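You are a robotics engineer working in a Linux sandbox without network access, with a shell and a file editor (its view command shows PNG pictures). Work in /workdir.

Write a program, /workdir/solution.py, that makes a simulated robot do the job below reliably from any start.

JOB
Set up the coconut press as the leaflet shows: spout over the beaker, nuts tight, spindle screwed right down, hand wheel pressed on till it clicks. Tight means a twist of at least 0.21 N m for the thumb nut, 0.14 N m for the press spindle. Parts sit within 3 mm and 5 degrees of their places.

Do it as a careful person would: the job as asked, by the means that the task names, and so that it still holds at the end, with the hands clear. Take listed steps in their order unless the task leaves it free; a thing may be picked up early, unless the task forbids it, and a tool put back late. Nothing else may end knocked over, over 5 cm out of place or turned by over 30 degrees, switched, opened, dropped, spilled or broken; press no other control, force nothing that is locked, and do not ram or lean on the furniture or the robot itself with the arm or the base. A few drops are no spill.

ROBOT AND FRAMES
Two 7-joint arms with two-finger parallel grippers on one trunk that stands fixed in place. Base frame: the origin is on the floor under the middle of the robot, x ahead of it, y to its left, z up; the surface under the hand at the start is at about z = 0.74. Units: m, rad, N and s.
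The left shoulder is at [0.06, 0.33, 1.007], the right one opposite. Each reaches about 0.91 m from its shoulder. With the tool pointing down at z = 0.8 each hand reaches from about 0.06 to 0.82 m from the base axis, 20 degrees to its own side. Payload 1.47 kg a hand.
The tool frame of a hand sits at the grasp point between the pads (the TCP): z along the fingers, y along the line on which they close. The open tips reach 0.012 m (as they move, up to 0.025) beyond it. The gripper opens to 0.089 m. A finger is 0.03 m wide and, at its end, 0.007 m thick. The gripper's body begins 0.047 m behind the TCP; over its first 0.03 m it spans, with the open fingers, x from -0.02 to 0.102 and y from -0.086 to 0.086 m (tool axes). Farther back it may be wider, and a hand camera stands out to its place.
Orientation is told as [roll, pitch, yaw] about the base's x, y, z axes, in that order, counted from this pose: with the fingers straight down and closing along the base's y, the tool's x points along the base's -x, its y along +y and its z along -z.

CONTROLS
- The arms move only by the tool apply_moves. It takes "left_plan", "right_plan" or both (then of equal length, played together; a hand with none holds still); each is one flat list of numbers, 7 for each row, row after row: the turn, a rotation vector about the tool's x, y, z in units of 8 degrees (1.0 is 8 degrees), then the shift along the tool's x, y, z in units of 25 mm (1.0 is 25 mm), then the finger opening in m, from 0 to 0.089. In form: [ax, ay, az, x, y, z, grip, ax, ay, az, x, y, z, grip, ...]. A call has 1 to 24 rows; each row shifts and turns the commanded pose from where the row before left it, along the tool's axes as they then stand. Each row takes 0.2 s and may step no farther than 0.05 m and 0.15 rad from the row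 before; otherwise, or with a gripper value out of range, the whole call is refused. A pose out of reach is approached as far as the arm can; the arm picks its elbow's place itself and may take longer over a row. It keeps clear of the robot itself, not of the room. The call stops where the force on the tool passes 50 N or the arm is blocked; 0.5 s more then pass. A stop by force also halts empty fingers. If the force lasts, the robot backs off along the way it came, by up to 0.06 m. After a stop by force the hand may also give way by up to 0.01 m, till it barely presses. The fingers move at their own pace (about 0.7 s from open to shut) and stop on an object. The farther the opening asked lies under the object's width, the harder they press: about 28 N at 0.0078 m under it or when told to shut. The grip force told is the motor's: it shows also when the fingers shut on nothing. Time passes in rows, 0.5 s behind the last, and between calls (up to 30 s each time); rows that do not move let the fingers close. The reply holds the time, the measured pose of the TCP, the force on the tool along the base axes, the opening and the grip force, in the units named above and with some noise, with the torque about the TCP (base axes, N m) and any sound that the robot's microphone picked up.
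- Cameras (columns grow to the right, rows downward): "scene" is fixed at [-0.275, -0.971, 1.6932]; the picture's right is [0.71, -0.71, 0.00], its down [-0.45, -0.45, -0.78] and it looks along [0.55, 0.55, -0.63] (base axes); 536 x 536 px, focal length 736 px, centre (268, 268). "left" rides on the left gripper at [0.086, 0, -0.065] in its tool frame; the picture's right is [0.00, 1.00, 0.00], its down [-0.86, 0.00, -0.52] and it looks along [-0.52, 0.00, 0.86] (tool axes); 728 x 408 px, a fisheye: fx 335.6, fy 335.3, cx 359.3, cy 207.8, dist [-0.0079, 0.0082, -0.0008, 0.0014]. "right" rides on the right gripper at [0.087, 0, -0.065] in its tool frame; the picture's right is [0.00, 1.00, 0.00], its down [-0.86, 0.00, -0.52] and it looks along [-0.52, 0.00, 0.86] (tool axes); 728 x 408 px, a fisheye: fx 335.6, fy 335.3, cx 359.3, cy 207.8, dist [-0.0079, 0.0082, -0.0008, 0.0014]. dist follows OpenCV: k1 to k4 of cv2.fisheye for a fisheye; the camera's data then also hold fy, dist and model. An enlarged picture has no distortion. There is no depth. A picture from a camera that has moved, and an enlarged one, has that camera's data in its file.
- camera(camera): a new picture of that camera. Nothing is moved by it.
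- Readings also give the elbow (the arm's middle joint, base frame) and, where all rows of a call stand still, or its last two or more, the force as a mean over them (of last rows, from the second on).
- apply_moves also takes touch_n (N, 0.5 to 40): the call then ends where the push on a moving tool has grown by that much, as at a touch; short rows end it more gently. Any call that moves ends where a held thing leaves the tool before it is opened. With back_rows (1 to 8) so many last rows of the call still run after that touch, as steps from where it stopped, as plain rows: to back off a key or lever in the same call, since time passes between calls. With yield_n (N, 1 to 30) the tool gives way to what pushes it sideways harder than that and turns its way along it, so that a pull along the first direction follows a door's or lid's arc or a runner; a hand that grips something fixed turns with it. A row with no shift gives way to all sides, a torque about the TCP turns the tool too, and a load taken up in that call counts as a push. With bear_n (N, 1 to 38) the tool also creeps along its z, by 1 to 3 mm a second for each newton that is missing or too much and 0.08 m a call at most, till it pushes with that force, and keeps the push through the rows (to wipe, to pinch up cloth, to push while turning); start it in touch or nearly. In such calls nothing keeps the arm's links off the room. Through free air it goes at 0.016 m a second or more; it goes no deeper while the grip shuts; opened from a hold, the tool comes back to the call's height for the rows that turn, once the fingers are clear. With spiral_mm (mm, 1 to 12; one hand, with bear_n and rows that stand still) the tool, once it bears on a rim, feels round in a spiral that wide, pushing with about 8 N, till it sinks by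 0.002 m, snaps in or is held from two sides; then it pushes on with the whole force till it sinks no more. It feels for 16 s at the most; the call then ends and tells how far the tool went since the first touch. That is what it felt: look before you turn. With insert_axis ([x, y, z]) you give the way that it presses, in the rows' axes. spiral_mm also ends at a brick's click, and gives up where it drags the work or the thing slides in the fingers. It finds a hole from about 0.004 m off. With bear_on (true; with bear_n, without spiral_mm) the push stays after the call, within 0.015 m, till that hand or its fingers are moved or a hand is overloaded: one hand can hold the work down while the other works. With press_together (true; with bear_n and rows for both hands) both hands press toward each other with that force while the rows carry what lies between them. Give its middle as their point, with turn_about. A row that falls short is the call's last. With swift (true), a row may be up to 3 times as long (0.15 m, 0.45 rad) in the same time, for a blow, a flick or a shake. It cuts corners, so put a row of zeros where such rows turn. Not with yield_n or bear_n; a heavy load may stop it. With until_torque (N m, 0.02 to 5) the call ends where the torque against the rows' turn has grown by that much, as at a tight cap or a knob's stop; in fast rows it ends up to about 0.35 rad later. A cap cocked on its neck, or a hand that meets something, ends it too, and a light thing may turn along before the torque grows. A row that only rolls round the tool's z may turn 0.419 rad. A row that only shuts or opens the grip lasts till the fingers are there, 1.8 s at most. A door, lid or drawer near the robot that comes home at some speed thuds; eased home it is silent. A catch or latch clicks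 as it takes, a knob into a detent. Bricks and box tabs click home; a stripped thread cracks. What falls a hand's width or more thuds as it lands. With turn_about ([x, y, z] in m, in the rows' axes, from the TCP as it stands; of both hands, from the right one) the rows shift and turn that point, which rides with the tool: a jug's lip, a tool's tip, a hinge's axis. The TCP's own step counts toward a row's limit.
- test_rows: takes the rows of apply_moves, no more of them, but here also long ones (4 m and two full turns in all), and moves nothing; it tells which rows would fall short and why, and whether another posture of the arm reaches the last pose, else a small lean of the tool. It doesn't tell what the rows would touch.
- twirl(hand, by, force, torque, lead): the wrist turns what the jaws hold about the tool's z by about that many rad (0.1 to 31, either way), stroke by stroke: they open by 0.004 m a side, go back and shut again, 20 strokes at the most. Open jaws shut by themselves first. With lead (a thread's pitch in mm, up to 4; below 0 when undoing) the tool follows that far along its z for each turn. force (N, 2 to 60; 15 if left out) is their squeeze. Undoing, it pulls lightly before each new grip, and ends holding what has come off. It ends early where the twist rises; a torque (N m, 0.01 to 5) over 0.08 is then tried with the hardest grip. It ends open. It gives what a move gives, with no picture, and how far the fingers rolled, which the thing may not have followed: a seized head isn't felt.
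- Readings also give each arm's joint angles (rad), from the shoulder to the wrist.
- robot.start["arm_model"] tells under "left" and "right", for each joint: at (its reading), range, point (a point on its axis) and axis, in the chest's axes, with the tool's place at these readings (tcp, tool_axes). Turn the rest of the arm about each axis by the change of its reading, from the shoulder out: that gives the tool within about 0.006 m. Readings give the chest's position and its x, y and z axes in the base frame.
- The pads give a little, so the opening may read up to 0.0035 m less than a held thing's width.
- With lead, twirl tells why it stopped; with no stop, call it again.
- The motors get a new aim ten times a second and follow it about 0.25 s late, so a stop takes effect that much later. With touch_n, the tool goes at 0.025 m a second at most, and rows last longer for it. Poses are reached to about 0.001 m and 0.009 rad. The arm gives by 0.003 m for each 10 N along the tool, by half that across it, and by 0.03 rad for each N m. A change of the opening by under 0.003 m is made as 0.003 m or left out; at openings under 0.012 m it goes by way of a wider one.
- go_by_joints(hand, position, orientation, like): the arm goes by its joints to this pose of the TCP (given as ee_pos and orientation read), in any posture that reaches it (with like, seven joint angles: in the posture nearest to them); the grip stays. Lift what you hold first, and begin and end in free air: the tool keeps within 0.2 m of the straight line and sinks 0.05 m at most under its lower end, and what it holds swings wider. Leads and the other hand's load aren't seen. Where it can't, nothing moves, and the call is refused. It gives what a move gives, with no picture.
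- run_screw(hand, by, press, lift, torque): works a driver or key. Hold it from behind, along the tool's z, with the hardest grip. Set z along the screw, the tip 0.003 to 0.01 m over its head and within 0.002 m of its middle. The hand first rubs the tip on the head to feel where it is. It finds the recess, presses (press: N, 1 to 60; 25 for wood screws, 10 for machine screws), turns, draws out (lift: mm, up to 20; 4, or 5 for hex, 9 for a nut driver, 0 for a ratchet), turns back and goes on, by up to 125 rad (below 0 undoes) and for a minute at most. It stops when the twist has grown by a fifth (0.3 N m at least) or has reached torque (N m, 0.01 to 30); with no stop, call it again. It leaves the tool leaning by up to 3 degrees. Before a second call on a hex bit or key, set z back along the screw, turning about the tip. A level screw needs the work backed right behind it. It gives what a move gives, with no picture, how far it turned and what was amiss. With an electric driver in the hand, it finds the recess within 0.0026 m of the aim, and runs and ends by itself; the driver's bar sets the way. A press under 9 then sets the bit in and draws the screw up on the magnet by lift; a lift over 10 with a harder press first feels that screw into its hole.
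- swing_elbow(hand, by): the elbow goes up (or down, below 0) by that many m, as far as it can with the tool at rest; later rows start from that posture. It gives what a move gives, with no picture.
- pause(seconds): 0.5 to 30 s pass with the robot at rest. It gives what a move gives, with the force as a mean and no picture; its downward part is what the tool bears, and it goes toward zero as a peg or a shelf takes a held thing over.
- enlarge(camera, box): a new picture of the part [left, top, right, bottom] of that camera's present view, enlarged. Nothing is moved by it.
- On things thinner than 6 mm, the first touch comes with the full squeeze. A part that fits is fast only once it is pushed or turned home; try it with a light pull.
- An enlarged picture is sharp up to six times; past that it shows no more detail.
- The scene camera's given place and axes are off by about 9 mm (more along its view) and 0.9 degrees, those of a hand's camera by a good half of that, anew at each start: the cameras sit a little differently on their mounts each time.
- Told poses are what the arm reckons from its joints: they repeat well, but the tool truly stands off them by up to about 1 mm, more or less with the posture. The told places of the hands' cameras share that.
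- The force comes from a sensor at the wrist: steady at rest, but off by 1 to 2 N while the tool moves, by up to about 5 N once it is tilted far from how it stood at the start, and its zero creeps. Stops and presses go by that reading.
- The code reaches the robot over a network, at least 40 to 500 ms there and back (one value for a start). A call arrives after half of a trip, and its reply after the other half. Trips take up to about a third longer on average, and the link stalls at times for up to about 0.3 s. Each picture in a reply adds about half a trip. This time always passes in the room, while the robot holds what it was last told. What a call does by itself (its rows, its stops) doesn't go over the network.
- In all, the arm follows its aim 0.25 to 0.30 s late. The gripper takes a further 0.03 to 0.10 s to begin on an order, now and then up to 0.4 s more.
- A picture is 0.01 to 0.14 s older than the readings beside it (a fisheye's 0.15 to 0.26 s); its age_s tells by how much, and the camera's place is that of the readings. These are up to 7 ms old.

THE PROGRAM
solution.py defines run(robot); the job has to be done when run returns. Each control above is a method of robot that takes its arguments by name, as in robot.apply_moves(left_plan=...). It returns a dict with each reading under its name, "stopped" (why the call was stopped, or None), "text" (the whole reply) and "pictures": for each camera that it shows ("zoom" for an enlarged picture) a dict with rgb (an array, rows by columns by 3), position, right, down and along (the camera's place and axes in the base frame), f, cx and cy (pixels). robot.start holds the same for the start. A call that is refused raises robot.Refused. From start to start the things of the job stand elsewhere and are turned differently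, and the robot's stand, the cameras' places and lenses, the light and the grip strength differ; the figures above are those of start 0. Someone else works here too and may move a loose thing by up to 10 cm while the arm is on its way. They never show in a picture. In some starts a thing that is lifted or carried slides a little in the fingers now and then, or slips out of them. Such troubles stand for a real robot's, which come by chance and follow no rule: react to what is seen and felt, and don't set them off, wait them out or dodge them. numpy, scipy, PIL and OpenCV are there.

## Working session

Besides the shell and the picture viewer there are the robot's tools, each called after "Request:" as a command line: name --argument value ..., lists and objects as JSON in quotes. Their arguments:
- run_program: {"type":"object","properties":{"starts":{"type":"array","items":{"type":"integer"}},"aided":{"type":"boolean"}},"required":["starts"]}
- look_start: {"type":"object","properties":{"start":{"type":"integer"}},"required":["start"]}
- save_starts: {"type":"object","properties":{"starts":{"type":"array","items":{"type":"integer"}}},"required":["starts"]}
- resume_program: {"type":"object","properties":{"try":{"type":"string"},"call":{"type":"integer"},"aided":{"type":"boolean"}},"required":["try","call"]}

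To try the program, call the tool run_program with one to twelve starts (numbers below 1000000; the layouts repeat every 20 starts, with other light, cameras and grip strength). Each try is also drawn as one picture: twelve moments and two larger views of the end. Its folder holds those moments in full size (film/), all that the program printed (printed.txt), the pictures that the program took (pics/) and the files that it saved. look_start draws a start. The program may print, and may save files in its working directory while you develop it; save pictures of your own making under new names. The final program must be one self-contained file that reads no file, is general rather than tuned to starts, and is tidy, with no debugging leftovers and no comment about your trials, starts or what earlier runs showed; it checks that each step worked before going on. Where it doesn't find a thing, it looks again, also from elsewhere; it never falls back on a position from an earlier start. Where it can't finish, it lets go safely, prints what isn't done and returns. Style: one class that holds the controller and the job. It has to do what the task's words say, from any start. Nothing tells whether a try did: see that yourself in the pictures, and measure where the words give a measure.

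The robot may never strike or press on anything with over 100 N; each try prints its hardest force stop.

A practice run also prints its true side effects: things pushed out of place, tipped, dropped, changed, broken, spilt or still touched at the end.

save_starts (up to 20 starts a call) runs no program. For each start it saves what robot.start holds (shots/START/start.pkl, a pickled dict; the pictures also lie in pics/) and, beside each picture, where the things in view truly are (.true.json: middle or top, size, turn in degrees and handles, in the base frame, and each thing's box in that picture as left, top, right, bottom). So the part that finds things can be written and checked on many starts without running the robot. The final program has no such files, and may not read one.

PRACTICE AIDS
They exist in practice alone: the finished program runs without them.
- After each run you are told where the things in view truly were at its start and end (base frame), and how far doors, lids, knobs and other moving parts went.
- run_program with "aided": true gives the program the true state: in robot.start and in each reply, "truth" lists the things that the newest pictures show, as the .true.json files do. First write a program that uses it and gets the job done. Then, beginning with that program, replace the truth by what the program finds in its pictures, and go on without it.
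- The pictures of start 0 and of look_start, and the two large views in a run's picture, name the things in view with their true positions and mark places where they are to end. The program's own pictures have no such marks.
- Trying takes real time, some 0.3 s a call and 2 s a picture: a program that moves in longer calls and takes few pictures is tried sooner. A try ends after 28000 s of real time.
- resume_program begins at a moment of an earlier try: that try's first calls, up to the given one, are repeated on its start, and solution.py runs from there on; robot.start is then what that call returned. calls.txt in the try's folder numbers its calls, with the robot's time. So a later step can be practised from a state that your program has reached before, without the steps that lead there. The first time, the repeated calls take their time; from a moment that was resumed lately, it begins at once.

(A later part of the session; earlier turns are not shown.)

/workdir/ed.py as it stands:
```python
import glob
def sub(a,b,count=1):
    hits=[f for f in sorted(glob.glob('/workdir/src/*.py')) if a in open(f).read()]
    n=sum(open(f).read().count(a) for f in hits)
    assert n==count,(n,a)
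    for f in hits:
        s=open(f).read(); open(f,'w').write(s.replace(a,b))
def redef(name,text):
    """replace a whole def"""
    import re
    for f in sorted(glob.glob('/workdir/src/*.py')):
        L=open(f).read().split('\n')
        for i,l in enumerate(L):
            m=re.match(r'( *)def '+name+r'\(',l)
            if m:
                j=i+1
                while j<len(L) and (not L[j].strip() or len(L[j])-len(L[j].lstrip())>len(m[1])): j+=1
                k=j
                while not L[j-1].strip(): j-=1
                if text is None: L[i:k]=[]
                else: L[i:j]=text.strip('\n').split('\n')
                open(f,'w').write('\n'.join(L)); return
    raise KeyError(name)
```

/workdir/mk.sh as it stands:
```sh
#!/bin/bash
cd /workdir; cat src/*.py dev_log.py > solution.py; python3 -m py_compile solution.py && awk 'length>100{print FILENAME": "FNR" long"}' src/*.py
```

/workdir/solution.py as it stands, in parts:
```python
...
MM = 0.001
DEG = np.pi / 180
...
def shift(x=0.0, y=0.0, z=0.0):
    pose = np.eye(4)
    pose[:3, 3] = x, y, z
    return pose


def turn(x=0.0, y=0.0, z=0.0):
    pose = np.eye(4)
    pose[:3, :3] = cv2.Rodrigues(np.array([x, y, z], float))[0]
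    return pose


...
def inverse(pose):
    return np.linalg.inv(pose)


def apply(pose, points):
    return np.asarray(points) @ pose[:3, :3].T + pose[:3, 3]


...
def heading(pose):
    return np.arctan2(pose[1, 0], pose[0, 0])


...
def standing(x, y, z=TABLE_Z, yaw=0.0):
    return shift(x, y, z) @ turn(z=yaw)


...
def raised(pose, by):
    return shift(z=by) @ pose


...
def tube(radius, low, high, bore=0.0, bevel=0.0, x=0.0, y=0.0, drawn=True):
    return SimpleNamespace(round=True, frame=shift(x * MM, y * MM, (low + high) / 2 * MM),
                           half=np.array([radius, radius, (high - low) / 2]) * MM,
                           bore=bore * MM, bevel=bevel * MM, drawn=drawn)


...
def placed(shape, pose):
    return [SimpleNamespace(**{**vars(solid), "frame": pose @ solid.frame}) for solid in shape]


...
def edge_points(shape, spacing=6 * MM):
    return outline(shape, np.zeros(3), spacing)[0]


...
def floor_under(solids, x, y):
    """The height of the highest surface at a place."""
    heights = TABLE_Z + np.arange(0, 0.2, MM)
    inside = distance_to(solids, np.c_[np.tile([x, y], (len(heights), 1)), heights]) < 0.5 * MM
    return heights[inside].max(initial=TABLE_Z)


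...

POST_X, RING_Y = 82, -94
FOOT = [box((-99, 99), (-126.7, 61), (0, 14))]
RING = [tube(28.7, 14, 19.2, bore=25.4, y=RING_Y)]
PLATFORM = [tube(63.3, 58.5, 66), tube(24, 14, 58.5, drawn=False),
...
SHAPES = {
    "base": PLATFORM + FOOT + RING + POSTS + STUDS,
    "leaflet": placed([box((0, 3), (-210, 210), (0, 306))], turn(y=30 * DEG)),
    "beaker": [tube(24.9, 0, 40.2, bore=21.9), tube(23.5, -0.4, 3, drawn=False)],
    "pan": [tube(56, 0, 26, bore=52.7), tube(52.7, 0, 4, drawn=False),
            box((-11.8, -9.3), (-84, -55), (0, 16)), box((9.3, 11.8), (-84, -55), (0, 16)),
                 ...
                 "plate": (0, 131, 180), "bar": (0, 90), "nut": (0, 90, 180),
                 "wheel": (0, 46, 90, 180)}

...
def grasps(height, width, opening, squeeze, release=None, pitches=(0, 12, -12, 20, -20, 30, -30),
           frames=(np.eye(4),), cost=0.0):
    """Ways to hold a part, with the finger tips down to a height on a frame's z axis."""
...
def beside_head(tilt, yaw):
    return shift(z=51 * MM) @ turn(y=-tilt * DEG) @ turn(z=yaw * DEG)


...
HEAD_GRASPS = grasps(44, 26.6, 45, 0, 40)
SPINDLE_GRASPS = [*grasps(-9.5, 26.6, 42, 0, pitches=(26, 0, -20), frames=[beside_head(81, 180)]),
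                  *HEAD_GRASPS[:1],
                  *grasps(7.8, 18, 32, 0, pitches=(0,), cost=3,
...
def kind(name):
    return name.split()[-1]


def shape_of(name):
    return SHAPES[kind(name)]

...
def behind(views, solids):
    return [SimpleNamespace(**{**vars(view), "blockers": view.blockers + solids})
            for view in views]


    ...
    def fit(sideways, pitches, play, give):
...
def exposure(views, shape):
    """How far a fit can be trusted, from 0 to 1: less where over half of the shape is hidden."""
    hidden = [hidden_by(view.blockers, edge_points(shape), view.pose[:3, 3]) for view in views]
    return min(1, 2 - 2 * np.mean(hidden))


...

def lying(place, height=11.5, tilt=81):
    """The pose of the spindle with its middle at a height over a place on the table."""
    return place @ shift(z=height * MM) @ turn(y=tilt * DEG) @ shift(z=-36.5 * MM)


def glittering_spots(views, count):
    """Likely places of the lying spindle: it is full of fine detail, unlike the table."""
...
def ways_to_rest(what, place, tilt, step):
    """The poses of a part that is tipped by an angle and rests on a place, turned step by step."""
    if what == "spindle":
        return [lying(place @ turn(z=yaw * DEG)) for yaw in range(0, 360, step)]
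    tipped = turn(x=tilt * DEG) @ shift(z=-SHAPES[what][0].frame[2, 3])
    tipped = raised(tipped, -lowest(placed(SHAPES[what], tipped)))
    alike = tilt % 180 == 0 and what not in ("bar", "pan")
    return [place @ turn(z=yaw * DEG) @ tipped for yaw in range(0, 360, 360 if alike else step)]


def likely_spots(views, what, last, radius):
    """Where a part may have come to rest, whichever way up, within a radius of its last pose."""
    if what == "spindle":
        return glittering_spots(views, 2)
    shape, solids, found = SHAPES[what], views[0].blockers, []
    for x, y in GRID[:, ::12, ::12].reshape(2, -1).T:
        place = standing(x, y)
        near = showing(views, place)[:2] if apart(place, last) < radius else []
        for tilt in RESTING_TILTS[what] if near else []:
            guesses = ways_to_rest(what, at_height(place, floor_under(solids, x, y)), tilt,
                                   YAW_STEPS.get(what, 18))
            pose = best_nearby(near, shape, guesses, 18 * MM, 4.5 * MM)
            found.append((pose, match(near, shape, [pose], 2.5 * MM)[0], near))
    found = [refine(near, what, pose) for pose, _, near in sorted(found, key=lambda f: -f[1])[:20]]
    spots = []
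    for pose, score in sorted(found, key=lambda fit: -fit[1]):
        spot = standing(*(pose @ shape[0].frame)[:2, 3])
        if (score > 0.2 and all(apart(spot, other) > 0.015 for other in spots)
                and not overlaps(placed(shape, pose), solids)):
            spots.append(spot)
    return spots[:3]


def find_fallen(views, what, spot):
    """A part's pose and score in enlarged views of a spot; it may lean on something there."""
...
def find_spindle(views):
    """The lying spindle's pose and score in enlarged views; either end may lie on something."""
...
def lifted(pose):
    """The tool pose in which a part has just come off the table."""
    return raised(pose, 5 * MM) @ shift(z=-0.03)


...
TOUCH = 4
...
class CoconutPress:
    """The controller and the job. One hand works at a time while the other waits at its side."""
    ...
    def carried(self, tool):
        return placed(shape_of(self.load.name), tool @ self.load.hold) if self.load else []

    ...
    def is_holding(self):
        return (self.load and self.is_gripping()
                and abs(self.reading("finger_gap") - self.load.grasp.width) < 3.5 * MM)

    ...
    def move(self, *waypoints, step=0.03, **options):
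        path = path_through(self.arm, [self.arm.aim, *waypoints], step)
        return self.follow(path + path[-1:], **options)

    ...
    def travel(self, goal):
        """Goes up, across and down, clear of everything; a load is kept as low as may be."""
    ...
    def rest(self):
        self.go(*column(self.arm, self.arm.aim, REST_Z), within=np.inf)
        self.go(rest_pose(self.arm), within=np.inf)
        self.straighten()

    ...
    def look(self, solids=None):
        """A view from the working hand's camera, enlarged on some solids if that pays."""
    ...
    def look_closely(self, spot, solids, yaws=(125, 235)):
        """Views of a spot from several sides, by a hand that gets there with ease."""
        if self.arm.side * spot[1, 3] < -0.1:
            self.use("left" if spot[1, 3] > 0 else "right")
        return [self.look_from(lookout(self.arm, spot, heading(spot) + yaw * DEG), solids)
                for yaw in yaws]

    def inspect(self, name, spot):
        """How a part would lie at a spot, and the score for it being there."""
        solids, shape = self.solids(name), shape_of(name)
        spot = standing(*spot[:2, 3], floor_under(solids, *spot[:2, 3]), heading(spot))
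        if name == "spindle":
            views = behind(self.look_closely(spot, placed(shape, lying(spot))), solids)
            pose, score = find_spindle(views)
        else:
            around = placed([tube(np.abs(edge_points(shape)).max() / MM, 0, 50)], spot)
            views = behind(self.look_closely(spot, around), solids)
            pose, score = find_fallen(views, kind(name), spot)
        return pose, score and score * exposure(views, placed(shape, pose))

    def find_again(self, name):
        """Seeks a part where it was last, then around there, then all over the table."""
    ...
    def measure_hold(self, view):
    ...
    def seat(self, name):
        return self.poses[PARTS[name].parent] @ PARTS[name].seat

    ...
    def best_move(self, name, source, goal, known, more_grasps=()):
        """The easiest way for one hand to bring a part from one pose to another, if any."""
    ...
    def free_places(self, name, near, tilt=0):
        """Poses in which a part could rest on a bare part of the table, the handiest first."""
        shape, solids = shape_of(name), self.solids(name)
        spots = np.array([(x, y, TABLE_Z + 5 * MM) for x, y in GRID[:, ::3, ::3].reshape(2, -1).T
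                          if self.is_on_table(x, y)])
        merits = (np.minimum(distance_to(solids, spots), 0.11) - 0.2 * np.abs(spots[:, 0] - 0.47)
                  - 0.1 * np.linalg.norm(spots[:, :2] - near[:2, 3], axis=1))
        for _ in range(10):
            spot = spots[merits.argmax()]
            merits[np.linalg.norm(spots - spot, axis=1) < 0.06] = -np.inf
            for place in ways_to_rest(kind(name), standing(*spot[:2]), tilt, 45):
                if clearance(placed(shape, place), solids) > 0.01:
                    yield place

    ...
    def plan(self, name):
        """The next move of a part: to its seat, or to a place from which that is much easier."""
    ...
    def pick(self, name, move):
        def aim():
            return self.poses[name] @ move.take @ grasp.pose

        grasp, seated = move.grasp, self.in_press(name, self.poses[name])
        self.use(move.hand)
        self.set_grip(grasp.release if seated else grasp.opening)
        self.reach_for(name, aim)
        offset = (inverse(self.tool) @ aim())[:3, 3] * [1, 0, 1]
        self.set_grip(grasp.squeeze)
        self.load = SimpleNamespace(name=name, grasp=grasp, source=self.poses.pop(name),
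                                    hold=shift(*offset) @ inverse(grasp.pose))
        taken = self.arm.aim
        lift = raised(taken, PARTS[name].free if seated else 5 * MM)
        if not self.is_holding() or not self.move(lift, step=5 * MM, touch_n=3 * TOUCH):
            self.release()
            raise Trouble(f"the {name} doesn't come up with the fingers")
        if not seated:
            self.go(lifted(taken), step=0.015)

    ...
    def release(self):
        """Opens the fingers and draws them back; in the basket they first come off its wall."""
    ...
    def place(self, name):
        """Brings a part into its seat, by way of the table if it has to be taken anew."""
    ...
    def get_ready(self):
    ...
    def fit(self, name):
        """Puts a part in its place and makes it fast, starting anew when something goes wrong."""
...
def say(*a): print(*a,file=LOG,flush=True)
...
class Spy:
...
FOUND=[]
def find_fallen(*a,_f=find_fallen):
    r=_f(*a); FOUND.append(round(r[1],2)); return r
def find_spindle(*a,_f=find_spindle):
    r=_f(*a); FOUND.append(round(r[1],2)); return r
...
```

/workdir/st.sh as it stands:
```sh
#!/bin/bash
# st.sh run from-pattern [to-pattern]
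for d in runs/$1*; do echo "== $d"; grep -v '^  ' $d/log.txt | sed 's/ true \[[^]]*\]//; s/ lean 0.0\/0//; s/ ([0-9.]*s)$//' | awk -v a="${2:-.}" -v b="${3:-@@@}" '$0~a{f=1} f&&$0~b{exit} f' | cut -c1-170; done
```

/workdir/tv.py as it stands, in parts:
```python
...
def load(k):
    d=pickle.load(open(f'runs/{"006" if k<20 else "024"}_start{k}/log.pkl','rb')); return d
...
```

```bash
cd /workdir && rm -rf src_ctx7 && cp -r src src_ctx7 && cat > e2.py <<'EOF'
from ed import *
sub('''        if not self.is_holding() or not self.move(lift, step=5 * MM, touch_n=3 * TOUCH):
            self.release()
''','''        caught = self.is_holding() or name == "cake"  # The soft cake reads true only once lifted.
        if not (caught and self.move(lift, step=5 * MM, touch_n=3 * TOUCH) and self.is_holding()):
            self.release()
''')
sub('''                 "wheel": (0, 46, 90, 180)}''','''                 "spindle": (0,), "wheel": (0, 46, 90, 180)}''')
sub('''    if what == "spindle":
        return [lying(place @ turn(z=yaw * DEG)) for yaw in range(0, 360, step)]
    tipped =''','''    tipped =''')
sub('''    if what == "spindle":
        return glittering_spots(views, 2)
    shape, solids, found = SHAPES[what], views[0].blockers, []
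''','''    shape, solids, found = SHAPES[what], views[0].blockers, []
''')
sub('''    return spots[:3]
''','''    return glittering_spots(views, 2) + spots[:2] if what == "spindle" else spots[:3]
''')
sub('''        shape, solids = shape_of(name), self.solids(name)
        spots = np.array([(x, y''','''        shape, solids = shape_of(name), self.solids(name)
        tilt = LYING if name == "spindle" else tilt
        spots = np.array([(x, y''')
sub('''def lying(place, height=11.5, tilt=81):''','''def lying(place, height=11.5, tilt=LYING):''')
sub('''POST_X, RING_Y = 82, -94
''','''POST_X, RING_Y = 82, -94
LYING = 81  # The tilt of the spindle when it lies on its head and its tip.
''')
sub('''SPINDLE_GRASPS = [*grasps(-9.5, 26.6, 42, 0, pitches=(26, 0, -20), frames=[beside_head(81, 180)]),''',
'''SPINDLE_GRASPS = [*grasps(-9.5, 26.6, 42, 0, pitches=(26, 0, -20),
                          frames=[beside_head(LYING, 180)]),''')
redef('inspect','''
    def inspect(self, name, spot):
        """How a part would lie at a spot, and the score for it being there."""
        solids, shape = self.solids(name), shape_of(name)
        spot = standing(*spot[:2, 3], floor_under(solids, *spot[:2, 3]), heading(spot))
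        around = (placed(shape, lying(spot)) if name == "spindle" else
                  placed([tube(np.abs(edge_points(shape)).max() / MM, 0, 50)], spot))
        views = behind(self.look_closely(spot, around), solids)
        pose, score = find_fallen(views, kind(name), spot)
        if name == "spindle":
            pose, score = max((pose, score / 2), find_spindle(views), key=lambda fit: fit[1])
        return pose, score and score * exposure(views, placed(shape, pose))
''')
EOF
python3 e2.py && ./mk.sh && cat > dev_up.py <<'EOF'


def run(robot):
    spy=Spy(robot); spy.job=j=CoconutPress(spy)
    rng=np.random.default_rng(int(np.sum(robot.start['pictures']['left']['rgb'],dtype=np.int64)))
    try:
        j.get_ready(); n='spindle'
        j.poses['bar0']=j.poses['bar']; SHAPES['bar0']=SHAPES['bar']; j.poses['bar']=j.seat('bar')
        j.find_again(n); say('FOUND',FOUND); FOUND.clear()
        base=j.poses['base']
        for where in ('table','foot'):
            places=[]
            if where=='foot': places=[base@shift(x*MM,y*MM,.014) for x,y in rng.permutation([(70,-90),(-70,-90),(55,-110),(-55,-110),(80,-60),(-80,-60)])]
            else: places=[standing(*apply(p,[0,0,.04])[:2]) for p in list(j.free_places(n,j.poses[n]))[::8]]
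            for p in places:
                m=j.best_move(n,j.poses[n],raised(p,3*MM),{})
                if np.isfinite(m.cost): break
            else: say('no way',where); continue
            j.pick(n,m); j.measure_hold(j.look(j.carried(j.tool))); 
            goal=p@m.give@inverse(j.load.hold); j.travel(lifted(raised(goal,.01))); j.move(raised(goal,.008),raised(goal,-MM),step=2*MM,touch_n=2); j.release(); j.rest()
            say('STOOD',where,p[:3,3]*1000)
            for d in (.0,.06):
                a=rng.uniform(0,6.28); j.poses[n]=shift(d*np.cos(a),d*np.sin(a),.1)@p
                j.find_again(n); say('FOUND',FOUND); FOUND.clear()
        m=j.plan(n)
    except Exception: say(traceback.format_exc()); print(traceback.format_exc()[-300:])
    pickle.dump(SNAP,open('snap.pkl','wb'))
EOF
cat dev_up.py >> solution.py
```

```text
(no output)
```

Request:
run_program --starts '[126,2,18,109]' --aided true

```text
start 126: the program ran to its end; ended at 153 s after 79 calls; force stops 0; side effects: none; picture: runs/037_start126/film.png
truly, at the start (base frame, m): coconut press base middle [0.542, -0.057, 0.838], turned -98.0 degrees; milk beaker middle [0.487, 0.14, 0.76], turned 157.0 degrees; spout pan middle [0.636, 0.142, 0.753], turned 103.0 degrees; press basket middle [0.602, 0.29, 0.771], turned 62.0 degrees; grated coconut cake middle [0.449, 0.288, 0.768], turned -102.0 degrees; pressing plate middle [0.367, -0.134, 0.759], turned -166.0 degrees; cross bar middle [0.664, -0.331, 0.75], turned -86.0 degrees; thumb nut middle [0.436, -0.329, 0.748], turned 152.0 degrees; thumb nut middle [0.403, -0.425, 0.748], turned 113.0 degrees; press spindle middle [0.497, -0.179, 0.752], turned 176.0 degrees; hand wheel middle [0.568, -0.364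, 0.756], turned 91.0 degrees; spindle holder middle [0.525, -0.26, 0.755], turned -90.0 degrees; coconut dish middle [0.449, 0.288, 0.745], turned -102.0 degrees
truly, at the end (base frame, m): coconut press base middle [0.542, -0.057, 0.838], turned -98.0 degrees; milk beaker middle [0.487, 0.14, 0.76], turned 157.0 degrees; spout pan middle [0.636, 0.142, 0.753], turned 103.0 degrees; press basket middle [0.602, 0.29, 0.771], turned 62.0 degrees; grated coconut cake middle [0.449, 0.288, 0.768], turned -102.0 degrees; pressing plate middle [0.367, -0.134, 0.759], turned -166.0 degrees; cross bar middle [0.664, -0.331, 0.75], turned -86.0 degrees; thumb nut middle [0.436, -0.329, 0.748], turned 152.0 degrees; thumb nut middle [0.403, -0.425, 0.748], turned 113.0 degrees; press spindle middle [0.497, -0.179, 0.752], turned 176.0 degrees; hand wheel middle [0.568, -0.364, 0.756], turned 91.0 degrees; spindle holder middle [0.525, -0.26, 0.755], turned -90.0 degrees; coconut dish middle [0.449, 0.288, 0.745], turned -102.0 degrees

start 2: the program ran to its end; ended at 167 s after 81 calls; force stops 0; side effects: none; picture: runs/037_start2/film.png
truly, at the start (base frame, m): coconut press base middle [0.401, 0.006, 0.838], turned 104.0 degrees; milk beaker middle [0.331, 0.232, 0.76], turned -166.0 degrees; spout pan middle [0.505, 0.271, 0.753], turned -18.0 degrees; press basket middle [0.485, 0.445, 0.771], turned -172.0 degrees; grated coconut cake middle [0.339, 0.358, 0.768], turned -83.0 degrees; pressing plate middle [0.34, -0.312, 0.759], turned -170.0 degrees; cross bar middle [0.567, -0.134, 0.75], turned 93.0 degrees; thumb nut middle [0.248, -0.192, 0.748], turned -66.0 degrees; thumb nut middle [0.303, -0.446, 0.748], turned 24.0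 degrees; press spindle middle [0.482, -0.205, 0.752], turned -76.0 degrees; hand wheel middle [0.454, -0.4, 0.756], turned -32.0 degrees; spindle holder middle [0.425, -0.21, 0.755], turned -90.0 degrees; coconut dish middle [0.339, 0.358, 0.745], turned -83.0 degrees; leaflet middle [0.728, 0.021, 0.873], turned -83.0 degrees
truly, at the end (base frame, m): coconut press base middle [0.401, 0.006, 0.838], turned 104.0 degrees; milk beaker middle [0.331, 0.232, 0.76], turned -166.0 degrees; spout pan middle [0.505, 0.271, 0.753], turned -18.0 degrees; press basket middle [0.485, 0.445, 0.771], turned -172.0 degrees; grated coconut cake middle [0.339, 0.358, 0.768], turned -83.0 degrees; pressing plate middle [0.34, -0.312, 0.759], turned -170.0 degrees; cross bar middle [0.567, -0.134, 0.75], turned 93.0 degrees; thumb nut middle [0.248, -0.192, 0.748], turned -66.0 degrees; thumb nut middle [0.303, -0.446, 0.748], turned 24.0 degrees; press spindle middle [0.482, -0.205, 0.752], turned -76.0 degrees; hand wheel middle [0.454, -0.4, 0.756], turned -32.0 degrees; spindle holder middle [0.425, -0.21, 0.755], turned -90.0 degrees; coconut dish middle [0.339, 0.358, 0.745], turned -83.0 degrees; leaflet middle [0.728, 0.021, 0.873], turned -83.0 degrees

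start 18: the program ran to its end; ended at 166 s after 81 calls; force stops 0; side effects: none; picture: runs/037_start18/film.png
truly, at the start (base frame, m): coconut press base middle [0.552, 0.055, 0.838], turned -62.0 degrees; milk beaker middle [0.351, 0.047, 0.76], turned 114.0 degrees; spout pan middle [0.607, 0.286, 0.753], turned -88.0 degrees; press basket middle [0.72, 0.421, 0.771], turned 11.0 degrees; grated coconut cake middle [0.427, 0.294, 0.768], turned -88.0 degrees; pressing plate middle [0.372, -0.155, 0.759], turned -110.0 degrees; cross bar middle [0.649, -0.208, 0.75], turned 110.0 degrees; thumb nut middle [0.374, -0.264, 0.748], turned 143.0 degrees; thumb nut middle [0.446, -0.308, 0.748], turned -46.0 degrees; press spindle middle [0.543, -0.105, 0.752], turned -95.0 degrees; hand wheel middle [0.543, -0.297, 0.756], turned -59.0 degrees; spindle holder middle [0.492, -0.157, 0.755], turned -58.0 degrees; coconut dish middle [0.427, 0.294, 0.745], turned -88.0 degrees; leaflet middle [0.849, 0.04, 0.873], turned -82.0 degrees
truly, at the end (base frame, m): coconut press base middle [0.552, 0.055, 0.838], turned -62.0 degrees; milk beaker middle [0.351, 0.047, 0.76], turned 114.0 degrees; spout pan middle [0.607, 0.286, 0.753], turned -88.0 degrees; press basket middle [0.72, 0.421, 0.771], turned 11.0 degrees; grated coconut cake middle [0.427, 0.294, 0.768], turned -88.0 degrees; pressing plate middle [0.372, -0.155, 0.759], turned -110.0 degrees; cross bar middle [0.649, -0.208, 0.75], turned 110.0 degrees; thumb nut middle [0.374, -0.264, 0.748], turned 143.0 degrees; thumb nut middle [0.446, -0.308, 0.748], turned -46.0 degrees; press spindle middle [0.543, -0.105, 0.752], turned -95.0 degrees; hand wheel middle [0.543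, -0.297, 0.756], turned -59.0 degrees; spindle holder middle [0.492, -0.157, 0.755], turned -58.0 degrees; coconut dish middle [0.427, 0.294, 0.745], turned -88.0 degrees; leaflet middle [0.849, 0.04, 0.873], turned -82.0 degrees

start 109: the program ran to its end; ended at 154 s after 77 calls; force stops 0; side effects: none; picture: runs/037_start109/film.png
truly, at the start (base frame, m): coconut press base middle [0.406, 0.087, 0.838], turned 87.0 degrees; milk beaker middle [0.366, 0.258, 0.76], turned -14.0 degrees; spout pan middle [0.584, 0.323, 0.753], turned -98.0 degrees; press basket middle [0.757, 0.391, 0.771], turned 138.0 degrees; grated coconut cake middle [0.435, 0.491, 0.768], turned -63.0 degrees; pressing plate middle [0.597, 0.084, 0.759], turned 141.0 degrees; cross bar middle [0.582, -0.282, 0.75], turned -81.0 degrees; thumb nut middle [0.465, -0.176, 0.748], turned -109.0 degrees; thumb nut middle [0.369, -0.253, 0.748], turned 151.0 degrees; press spindle middle [0.386, -0.095, 0.752], turned 107.0 degrees; hand wheel middle [0.474, -0.312, 0.756], turned -149.0 degrees; spindle holder middle [0.525, -0.11, 0.755], turned -90.0 degrees; coconut dish middle [0.435, 0.491, 0.745], turned -63.0 degrees
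truly, at the end (base frame, m): coconut press base middle [0.406, 0.087, 0.838], turned 87.0 degrees; milk beaker middle [0.366, 0.258, 0.76], turned -14.0 degrees; spout pan middle [0.584, 0.323, 0.753], turned -98.0 degrees; press basket middle [0.757, 0.391, 0.771], turned 138.0 degrees; grated coconut cake middle [0.435, 0.491, 0.768], turned -63.0 degrees; pressing plate middle [0.597, 0.084, 0.759], turned 141.0 degrees; cross bar middle [0.582, -0.282, 0.75], turned -81.0 degrees; thumb nut middle [0.465, -0.176, 0.748], turned -109.0 degrees; thumb nut middle [0.369, -0.253, 0.748], turned 151.0 degrees; press spindle middle [0.386, -0.095, 0.752], turned 107.0 degrees; hand wheel middle [0.474, -0.312, 0.756], turned -149.0 degrees; spindle holder middle [0.525, -0.11, 0.755], turned -90.0 degrees
```

```bash
cd /workdir && ./st.sh 037 "> find_again" | cut -c1-150
```

```text
== runs/037_start109
#67 t113/155 > find_again spindle
#77 < inspect 0.27 at [383.2 -91.2] tilt 81 err [ 0.6 -0.6 -0.5] lean 81.0/81
FOUND [np.float64(0.13), np.float64(0.27)]
no way table
no way foot
#77 < plan spindle right grasp 0 cost 1.02 take 0 give 45 
== runs/037_start126
#67 t109/154 > find_again spindle
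#79 < inspect 0.32 at [ 502.9 -180. ] tilt 81 err [-0.4 -0.4 -0.5] lean 81.0/81
FOUND [np.float64(0.13), np.float64(0.32)]
no way table
no way foot
#79 < plan spindle right grasp 4 cost 3.62 take -30 give -105 RELAY [ 477.  -342.6  746.8]81
== runs/037_start18
#67 t114/156 > find_again spindle
#81 < inspect 0.30 at [ 538.4 -103.3] tilt 81 err [ 1.8 -1.9 -0.5] lean 81.0/81
FOUND [np.float64(0.14), np.float64(0.3)]
no way table
no way foot
#81 < plan spindle right grasp 0 cost 1.29 take 0 give 150 
== runs/037_start2
#67 t112/154 > find_again spindle
#81 < inspect 0.27 at [ 482.3 -204.1] tilt 81 err [ 0.8  0.7 -0.5] lean 81.0/82
FOUND [np.float64(0.11), np.float64(0.27)]
no way table
no way foot
#81 < plan spindle left grasp 0 cost 1.40 take 0 give 105 
```

```bash
cd /workdir && cat > dev_up.py <<'EOF'


def run(robot):
    spy=Spy(robot); spy.job=j=CoconutPress(spy)
    rng=np.random.default_rng(int(np.sum(robot.start['pictures']['left']['rgb'],dtype=np.int64)))
    try:
        j.get_ready(); n='spindle'
        j.fit('bar'); j.place(n); say('FOUND',FOUND); FOUND.clear()
        base=j.poses['base']
        for where in ('foot','table'):
            places=[]
            if where=='foot': places=[base@shift(x*MM,y*MM,.014) for x,y in rng.permutation([(70,-90),(-70,-90),(55,-110),(-55,-110),(80,-70),(-80,-70)])]
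            else: places=[standing(*p[:2,3]) for p in list(j.free_places(n,j.poses[n]))[::8]]
            for p in places:
                m=j.best_move(n,j.poses[n],raised(p,3*MM),{})
                if np.isfinite(m.cost): break
            else: say('no way',where); continue
            j.pick(n,m); j.measure_hold(j.look(j.carried(j.tool))); 
            goal=p@m.give@inverse(j.load.hold); j.travel(lifted(raised(goal,.01))); j.move(raised(goal,.008),raised(goal,-MM),step=2*MM,touch_n=2); j.release(); j.rest()
            say('STOOD',where,p[:3,3]*1000)
            for d in (.0,.06):
                a=rng.uniform(0,6.28); j.poses[n]=shift(d*np.cos(a),d*np.sin(a),.1)@p
                j.find_again(n); say('FOUND',np.round(FOUND,2).tolist()); FOUND.clear()
        j.place(n)
    except Exception: say(traceback.format_exc()); print(traceback.format_exc()[-300:])
    pickle.dump(SNAP,open('snap.pkl','wb'))
EOF
./mk.sh; cat dev_up.py >> solution.py
```

```text
(no output)
```

Request:
run_program --starts '[2,18,109]' --aided true

```text
start 2: the program ran to its end; ended at 643 s after 302 calls; force stops 0; side effects: none; picture: runs/038_start2/film.png
truly, at the start (base frame, m): coconut press base middle [0.401, 0.006, 0.838], turned 104.0 degrees; milk beaker middle [0.331, 0.232, 0.76], turned -166.0 degrees; spout pan middle [0.505, 0.271, 0.753], turned -18.0 degrees; press basket middle [0.485, 0.445, 0.771], turned -172.0 degrees; grated coconut cake middle [0.339, 0.358, 0.768], turned -83.0 degrees; pressing plate middle [0.34, -0.312, 0.759], turned -170.0 degrees; cross bar middle [0.567, -0.134, 0.75], turned 93.0 degrees; thumb nut middle [0.248, -0.192, 0.748], turned -66.0 degrees; thumb nut middle [0.303, -0.446, 0.748], turned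 24.0 degrees; press spindle middle [0.482, -0.205, 0.752], turned -76.0 degrees; hand wheel middle [0.454, -0.4, 0.756], turned -32.0 degrees; spindle holder middle [0.425, -0.21, 0.755], turned -90.0 degrees; coconut dish middle [0.339, 0.358, 0.745], turned -83.0 degrees; leaflet middle [0.728, 0.021, 0.873], turned -83.0 degrees
truly, at the end (base frame, m): coconut press base middle [0.401, 0.006, 0.838], turned 104.0 degrees; milk beaker middle [0.331, 0.232, 0.76], turned -166.0 degrees; spout pan middle [0.505, 0.271, 0.753], turned -18.0 degrees; press basket middle [0.485, 0.445, 0.771], turned -172.0 degrees; grated coconut cake middle [0.339, 0.358, 0.768], turned -83.0 degrees; pressing plate middle [0.34, -0.312, 0.759], turned -170.0 degrees; cross bar middle [0.37, -0.001, 0.912], turned 104.0 degrees; thumb nut middle [0.248, -0.192, 0.748], turned -66.0 degrees; thumb nut middle [0.303, -0.446, 0.748], turned 24.0 degrees; press spindle middle [0.37, -0.001, 0.953], turned 76.0 degrees; hand wheel middle [0.454, -0.4, 0.756], turned -32.0 degrees; coconut dish middle [0.339, 0.358, 0.745], turned -83.0 degrees; spindle holder middle [0.425, -0.21, 0.755], turned -90.0 degrees; leaflet middle [0.728, 0.021, 0.873], turned -83.0 degrees

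start 18: the program ran to its end; ended at 686 s after 313 calls; force stops 0; side effects: none; picture: runs/038_start18/film.png
truly, at the start (base frame, m): coconut press base middle [0.552, 0.055, 0.838], turned -62.0 degrees; milk beaker middle [0.351, 0.047, 0.76], turned 114.0 degrees; spout pan middle [0.607, 0.286, 0.753], turned -88.0 degrees; press basket middle [0.72, 0.421, 0.771], turned 11.0 degrees; grated coconut cake middle [0.427, 0.294, 0.768], turned -88.0 degrees; pressing plate middle [0.372, -0.155, 0.759], turned -110.0 degrees; cross bar middle [0.649, -0.208, 0.75], turned 110.0 degrees; thumb nut middle [0.374, -0.264, 0.748], turned 143.0 degrees; thumb nut middle [0.446, -0.308, 0.748], turned -46.0 degrees; press spindle middle [0.543, -0.105, 0.752], turned -95.0 degrees; hand wheel middle [0.543, -0.297, 0.756], turned -59.0 degrees; spindle holder middle [0.492, -0.157, 0.755], turned -58.0 degrees; coconut dish middle [0.427, 0.294, 0.745], turned -88.0 degrees; leaflet middle [0.849, 0.04, 0.873], turned -82.0 degrees
truly, at the end (base frame, m): coconut press base middle [0.552, 0.055, 0.838], turned -62.0 degrees; milk beaker middle [0.351, 0.047, 0.76], turned 114.0 degrees; spout pan middle [0.607, 0.286, 0.753], turned -88.0 degrees; press basket middle [0.72, 0.421, 0.771], turned 11.0 degrees; grated coconut cake middle [0.427, 0.294, 0.768], turned -88.0 degrees; pressing plate middle [0.372, -0.155, 0.759], turned -110.0 degrees; cross bar middle [0.58, 0.07, 0.912], turned -62.0 degrees; thumb nut middle [0.374, -0.264, 0.748], turned 143.0 degrees; thumb nut middle [0.446, -0.308, 0.748], turned -46.0 degrees; press spindle middle [0.58, 0.07, 0.953], turned -45.0 degrees; hand wheel middle [0.543, -0.297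, 0.756], turned -59.0 degrees; leaflet middle [0.849, 0.04, 0.873], turned -82.0 degrees; spindle holder middle [0.492, -0.157, 0.755], turned -58.0 degrees; coconut dish middle [0.427, 0.294, 0.745], turned -88.0 degrees

start 109: the program ran to its end; ended at 686 s after 325 calls; force stops 0; side effects: none; picture: runs/038_start109/film.png
truly, at the start (base frame, m): coconut press base middle [0.406, 0.087, 0.838], turned 87.0 degrees; milk beaker middle [0.366, 0.258, 0.76], turned -14.0 degrees; spout pan middle [0.584, 0.323, 0.753], turned -98.0 degrees; press basket middle [0.757, 0.391, 0.771], turned 138.0 degrees; grated coconut cake middle [0.435, 0.491, 0.768], turned -63.0 degrees; pressing plate middle [0.597, 0.084, 0.759], turned 141.0 degrees; cross bar middle [0.582, -0.282, 0.75], turned -81.0 degrees; thumb nut middle [0.465, -0.176, 0.748], turned -109.0 degrees; thumb nut middle [0.369, -0.253, 0.748], turned 151.0 degrees; press spindle middle [0.386, -0.095, 0.752], turned 107.0 degrees; hand wheel middle [0.474, -0.312, 0.756], turned -149.0 degrees; spindle holder middle [0.525, -0.11, 0.755], turned -90.0 degrees; coconut dish middle [0.435, 0.491, 0.745], turned -63.0 degrees
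truly, at the end (base frame, m): coconut press base middle [0.406, 0.087, 0.838], turned 87.0 degrees; milk beaker middle [0.366, 0.258, 0.76], turned -14.0 degrees; spout pan middle [0.584, 0.323, 0.753], turned -98.0 degrees; press basket middle [0.757, 0.391, 0.771], turned 138.0 degrees; grated coconut cake middle [0.435, 0.491, 0.768], turned -63.0 degrees; pressing plate middle [0.597, 0.084, 0.759], turned 141.0 degrees; cross bar middle [0.375, 0.088, 0.912], turned 87.0 degrees; thumb nut middle [0.465, -0.176, 0.748], turned -109.0 degrees; thumb nut middle [0.369, -0.253, 0.748], turned 151.0 degrees; press spindle middle [0.375, 0.088, 0.953], turned -46.0 degrees; hand wheel middle [0.474, -0.312, 0.756], turned -149.0 degrees; spindle holder middle [0.525, -0.11, 0.755], turned -90.0 degrees
```

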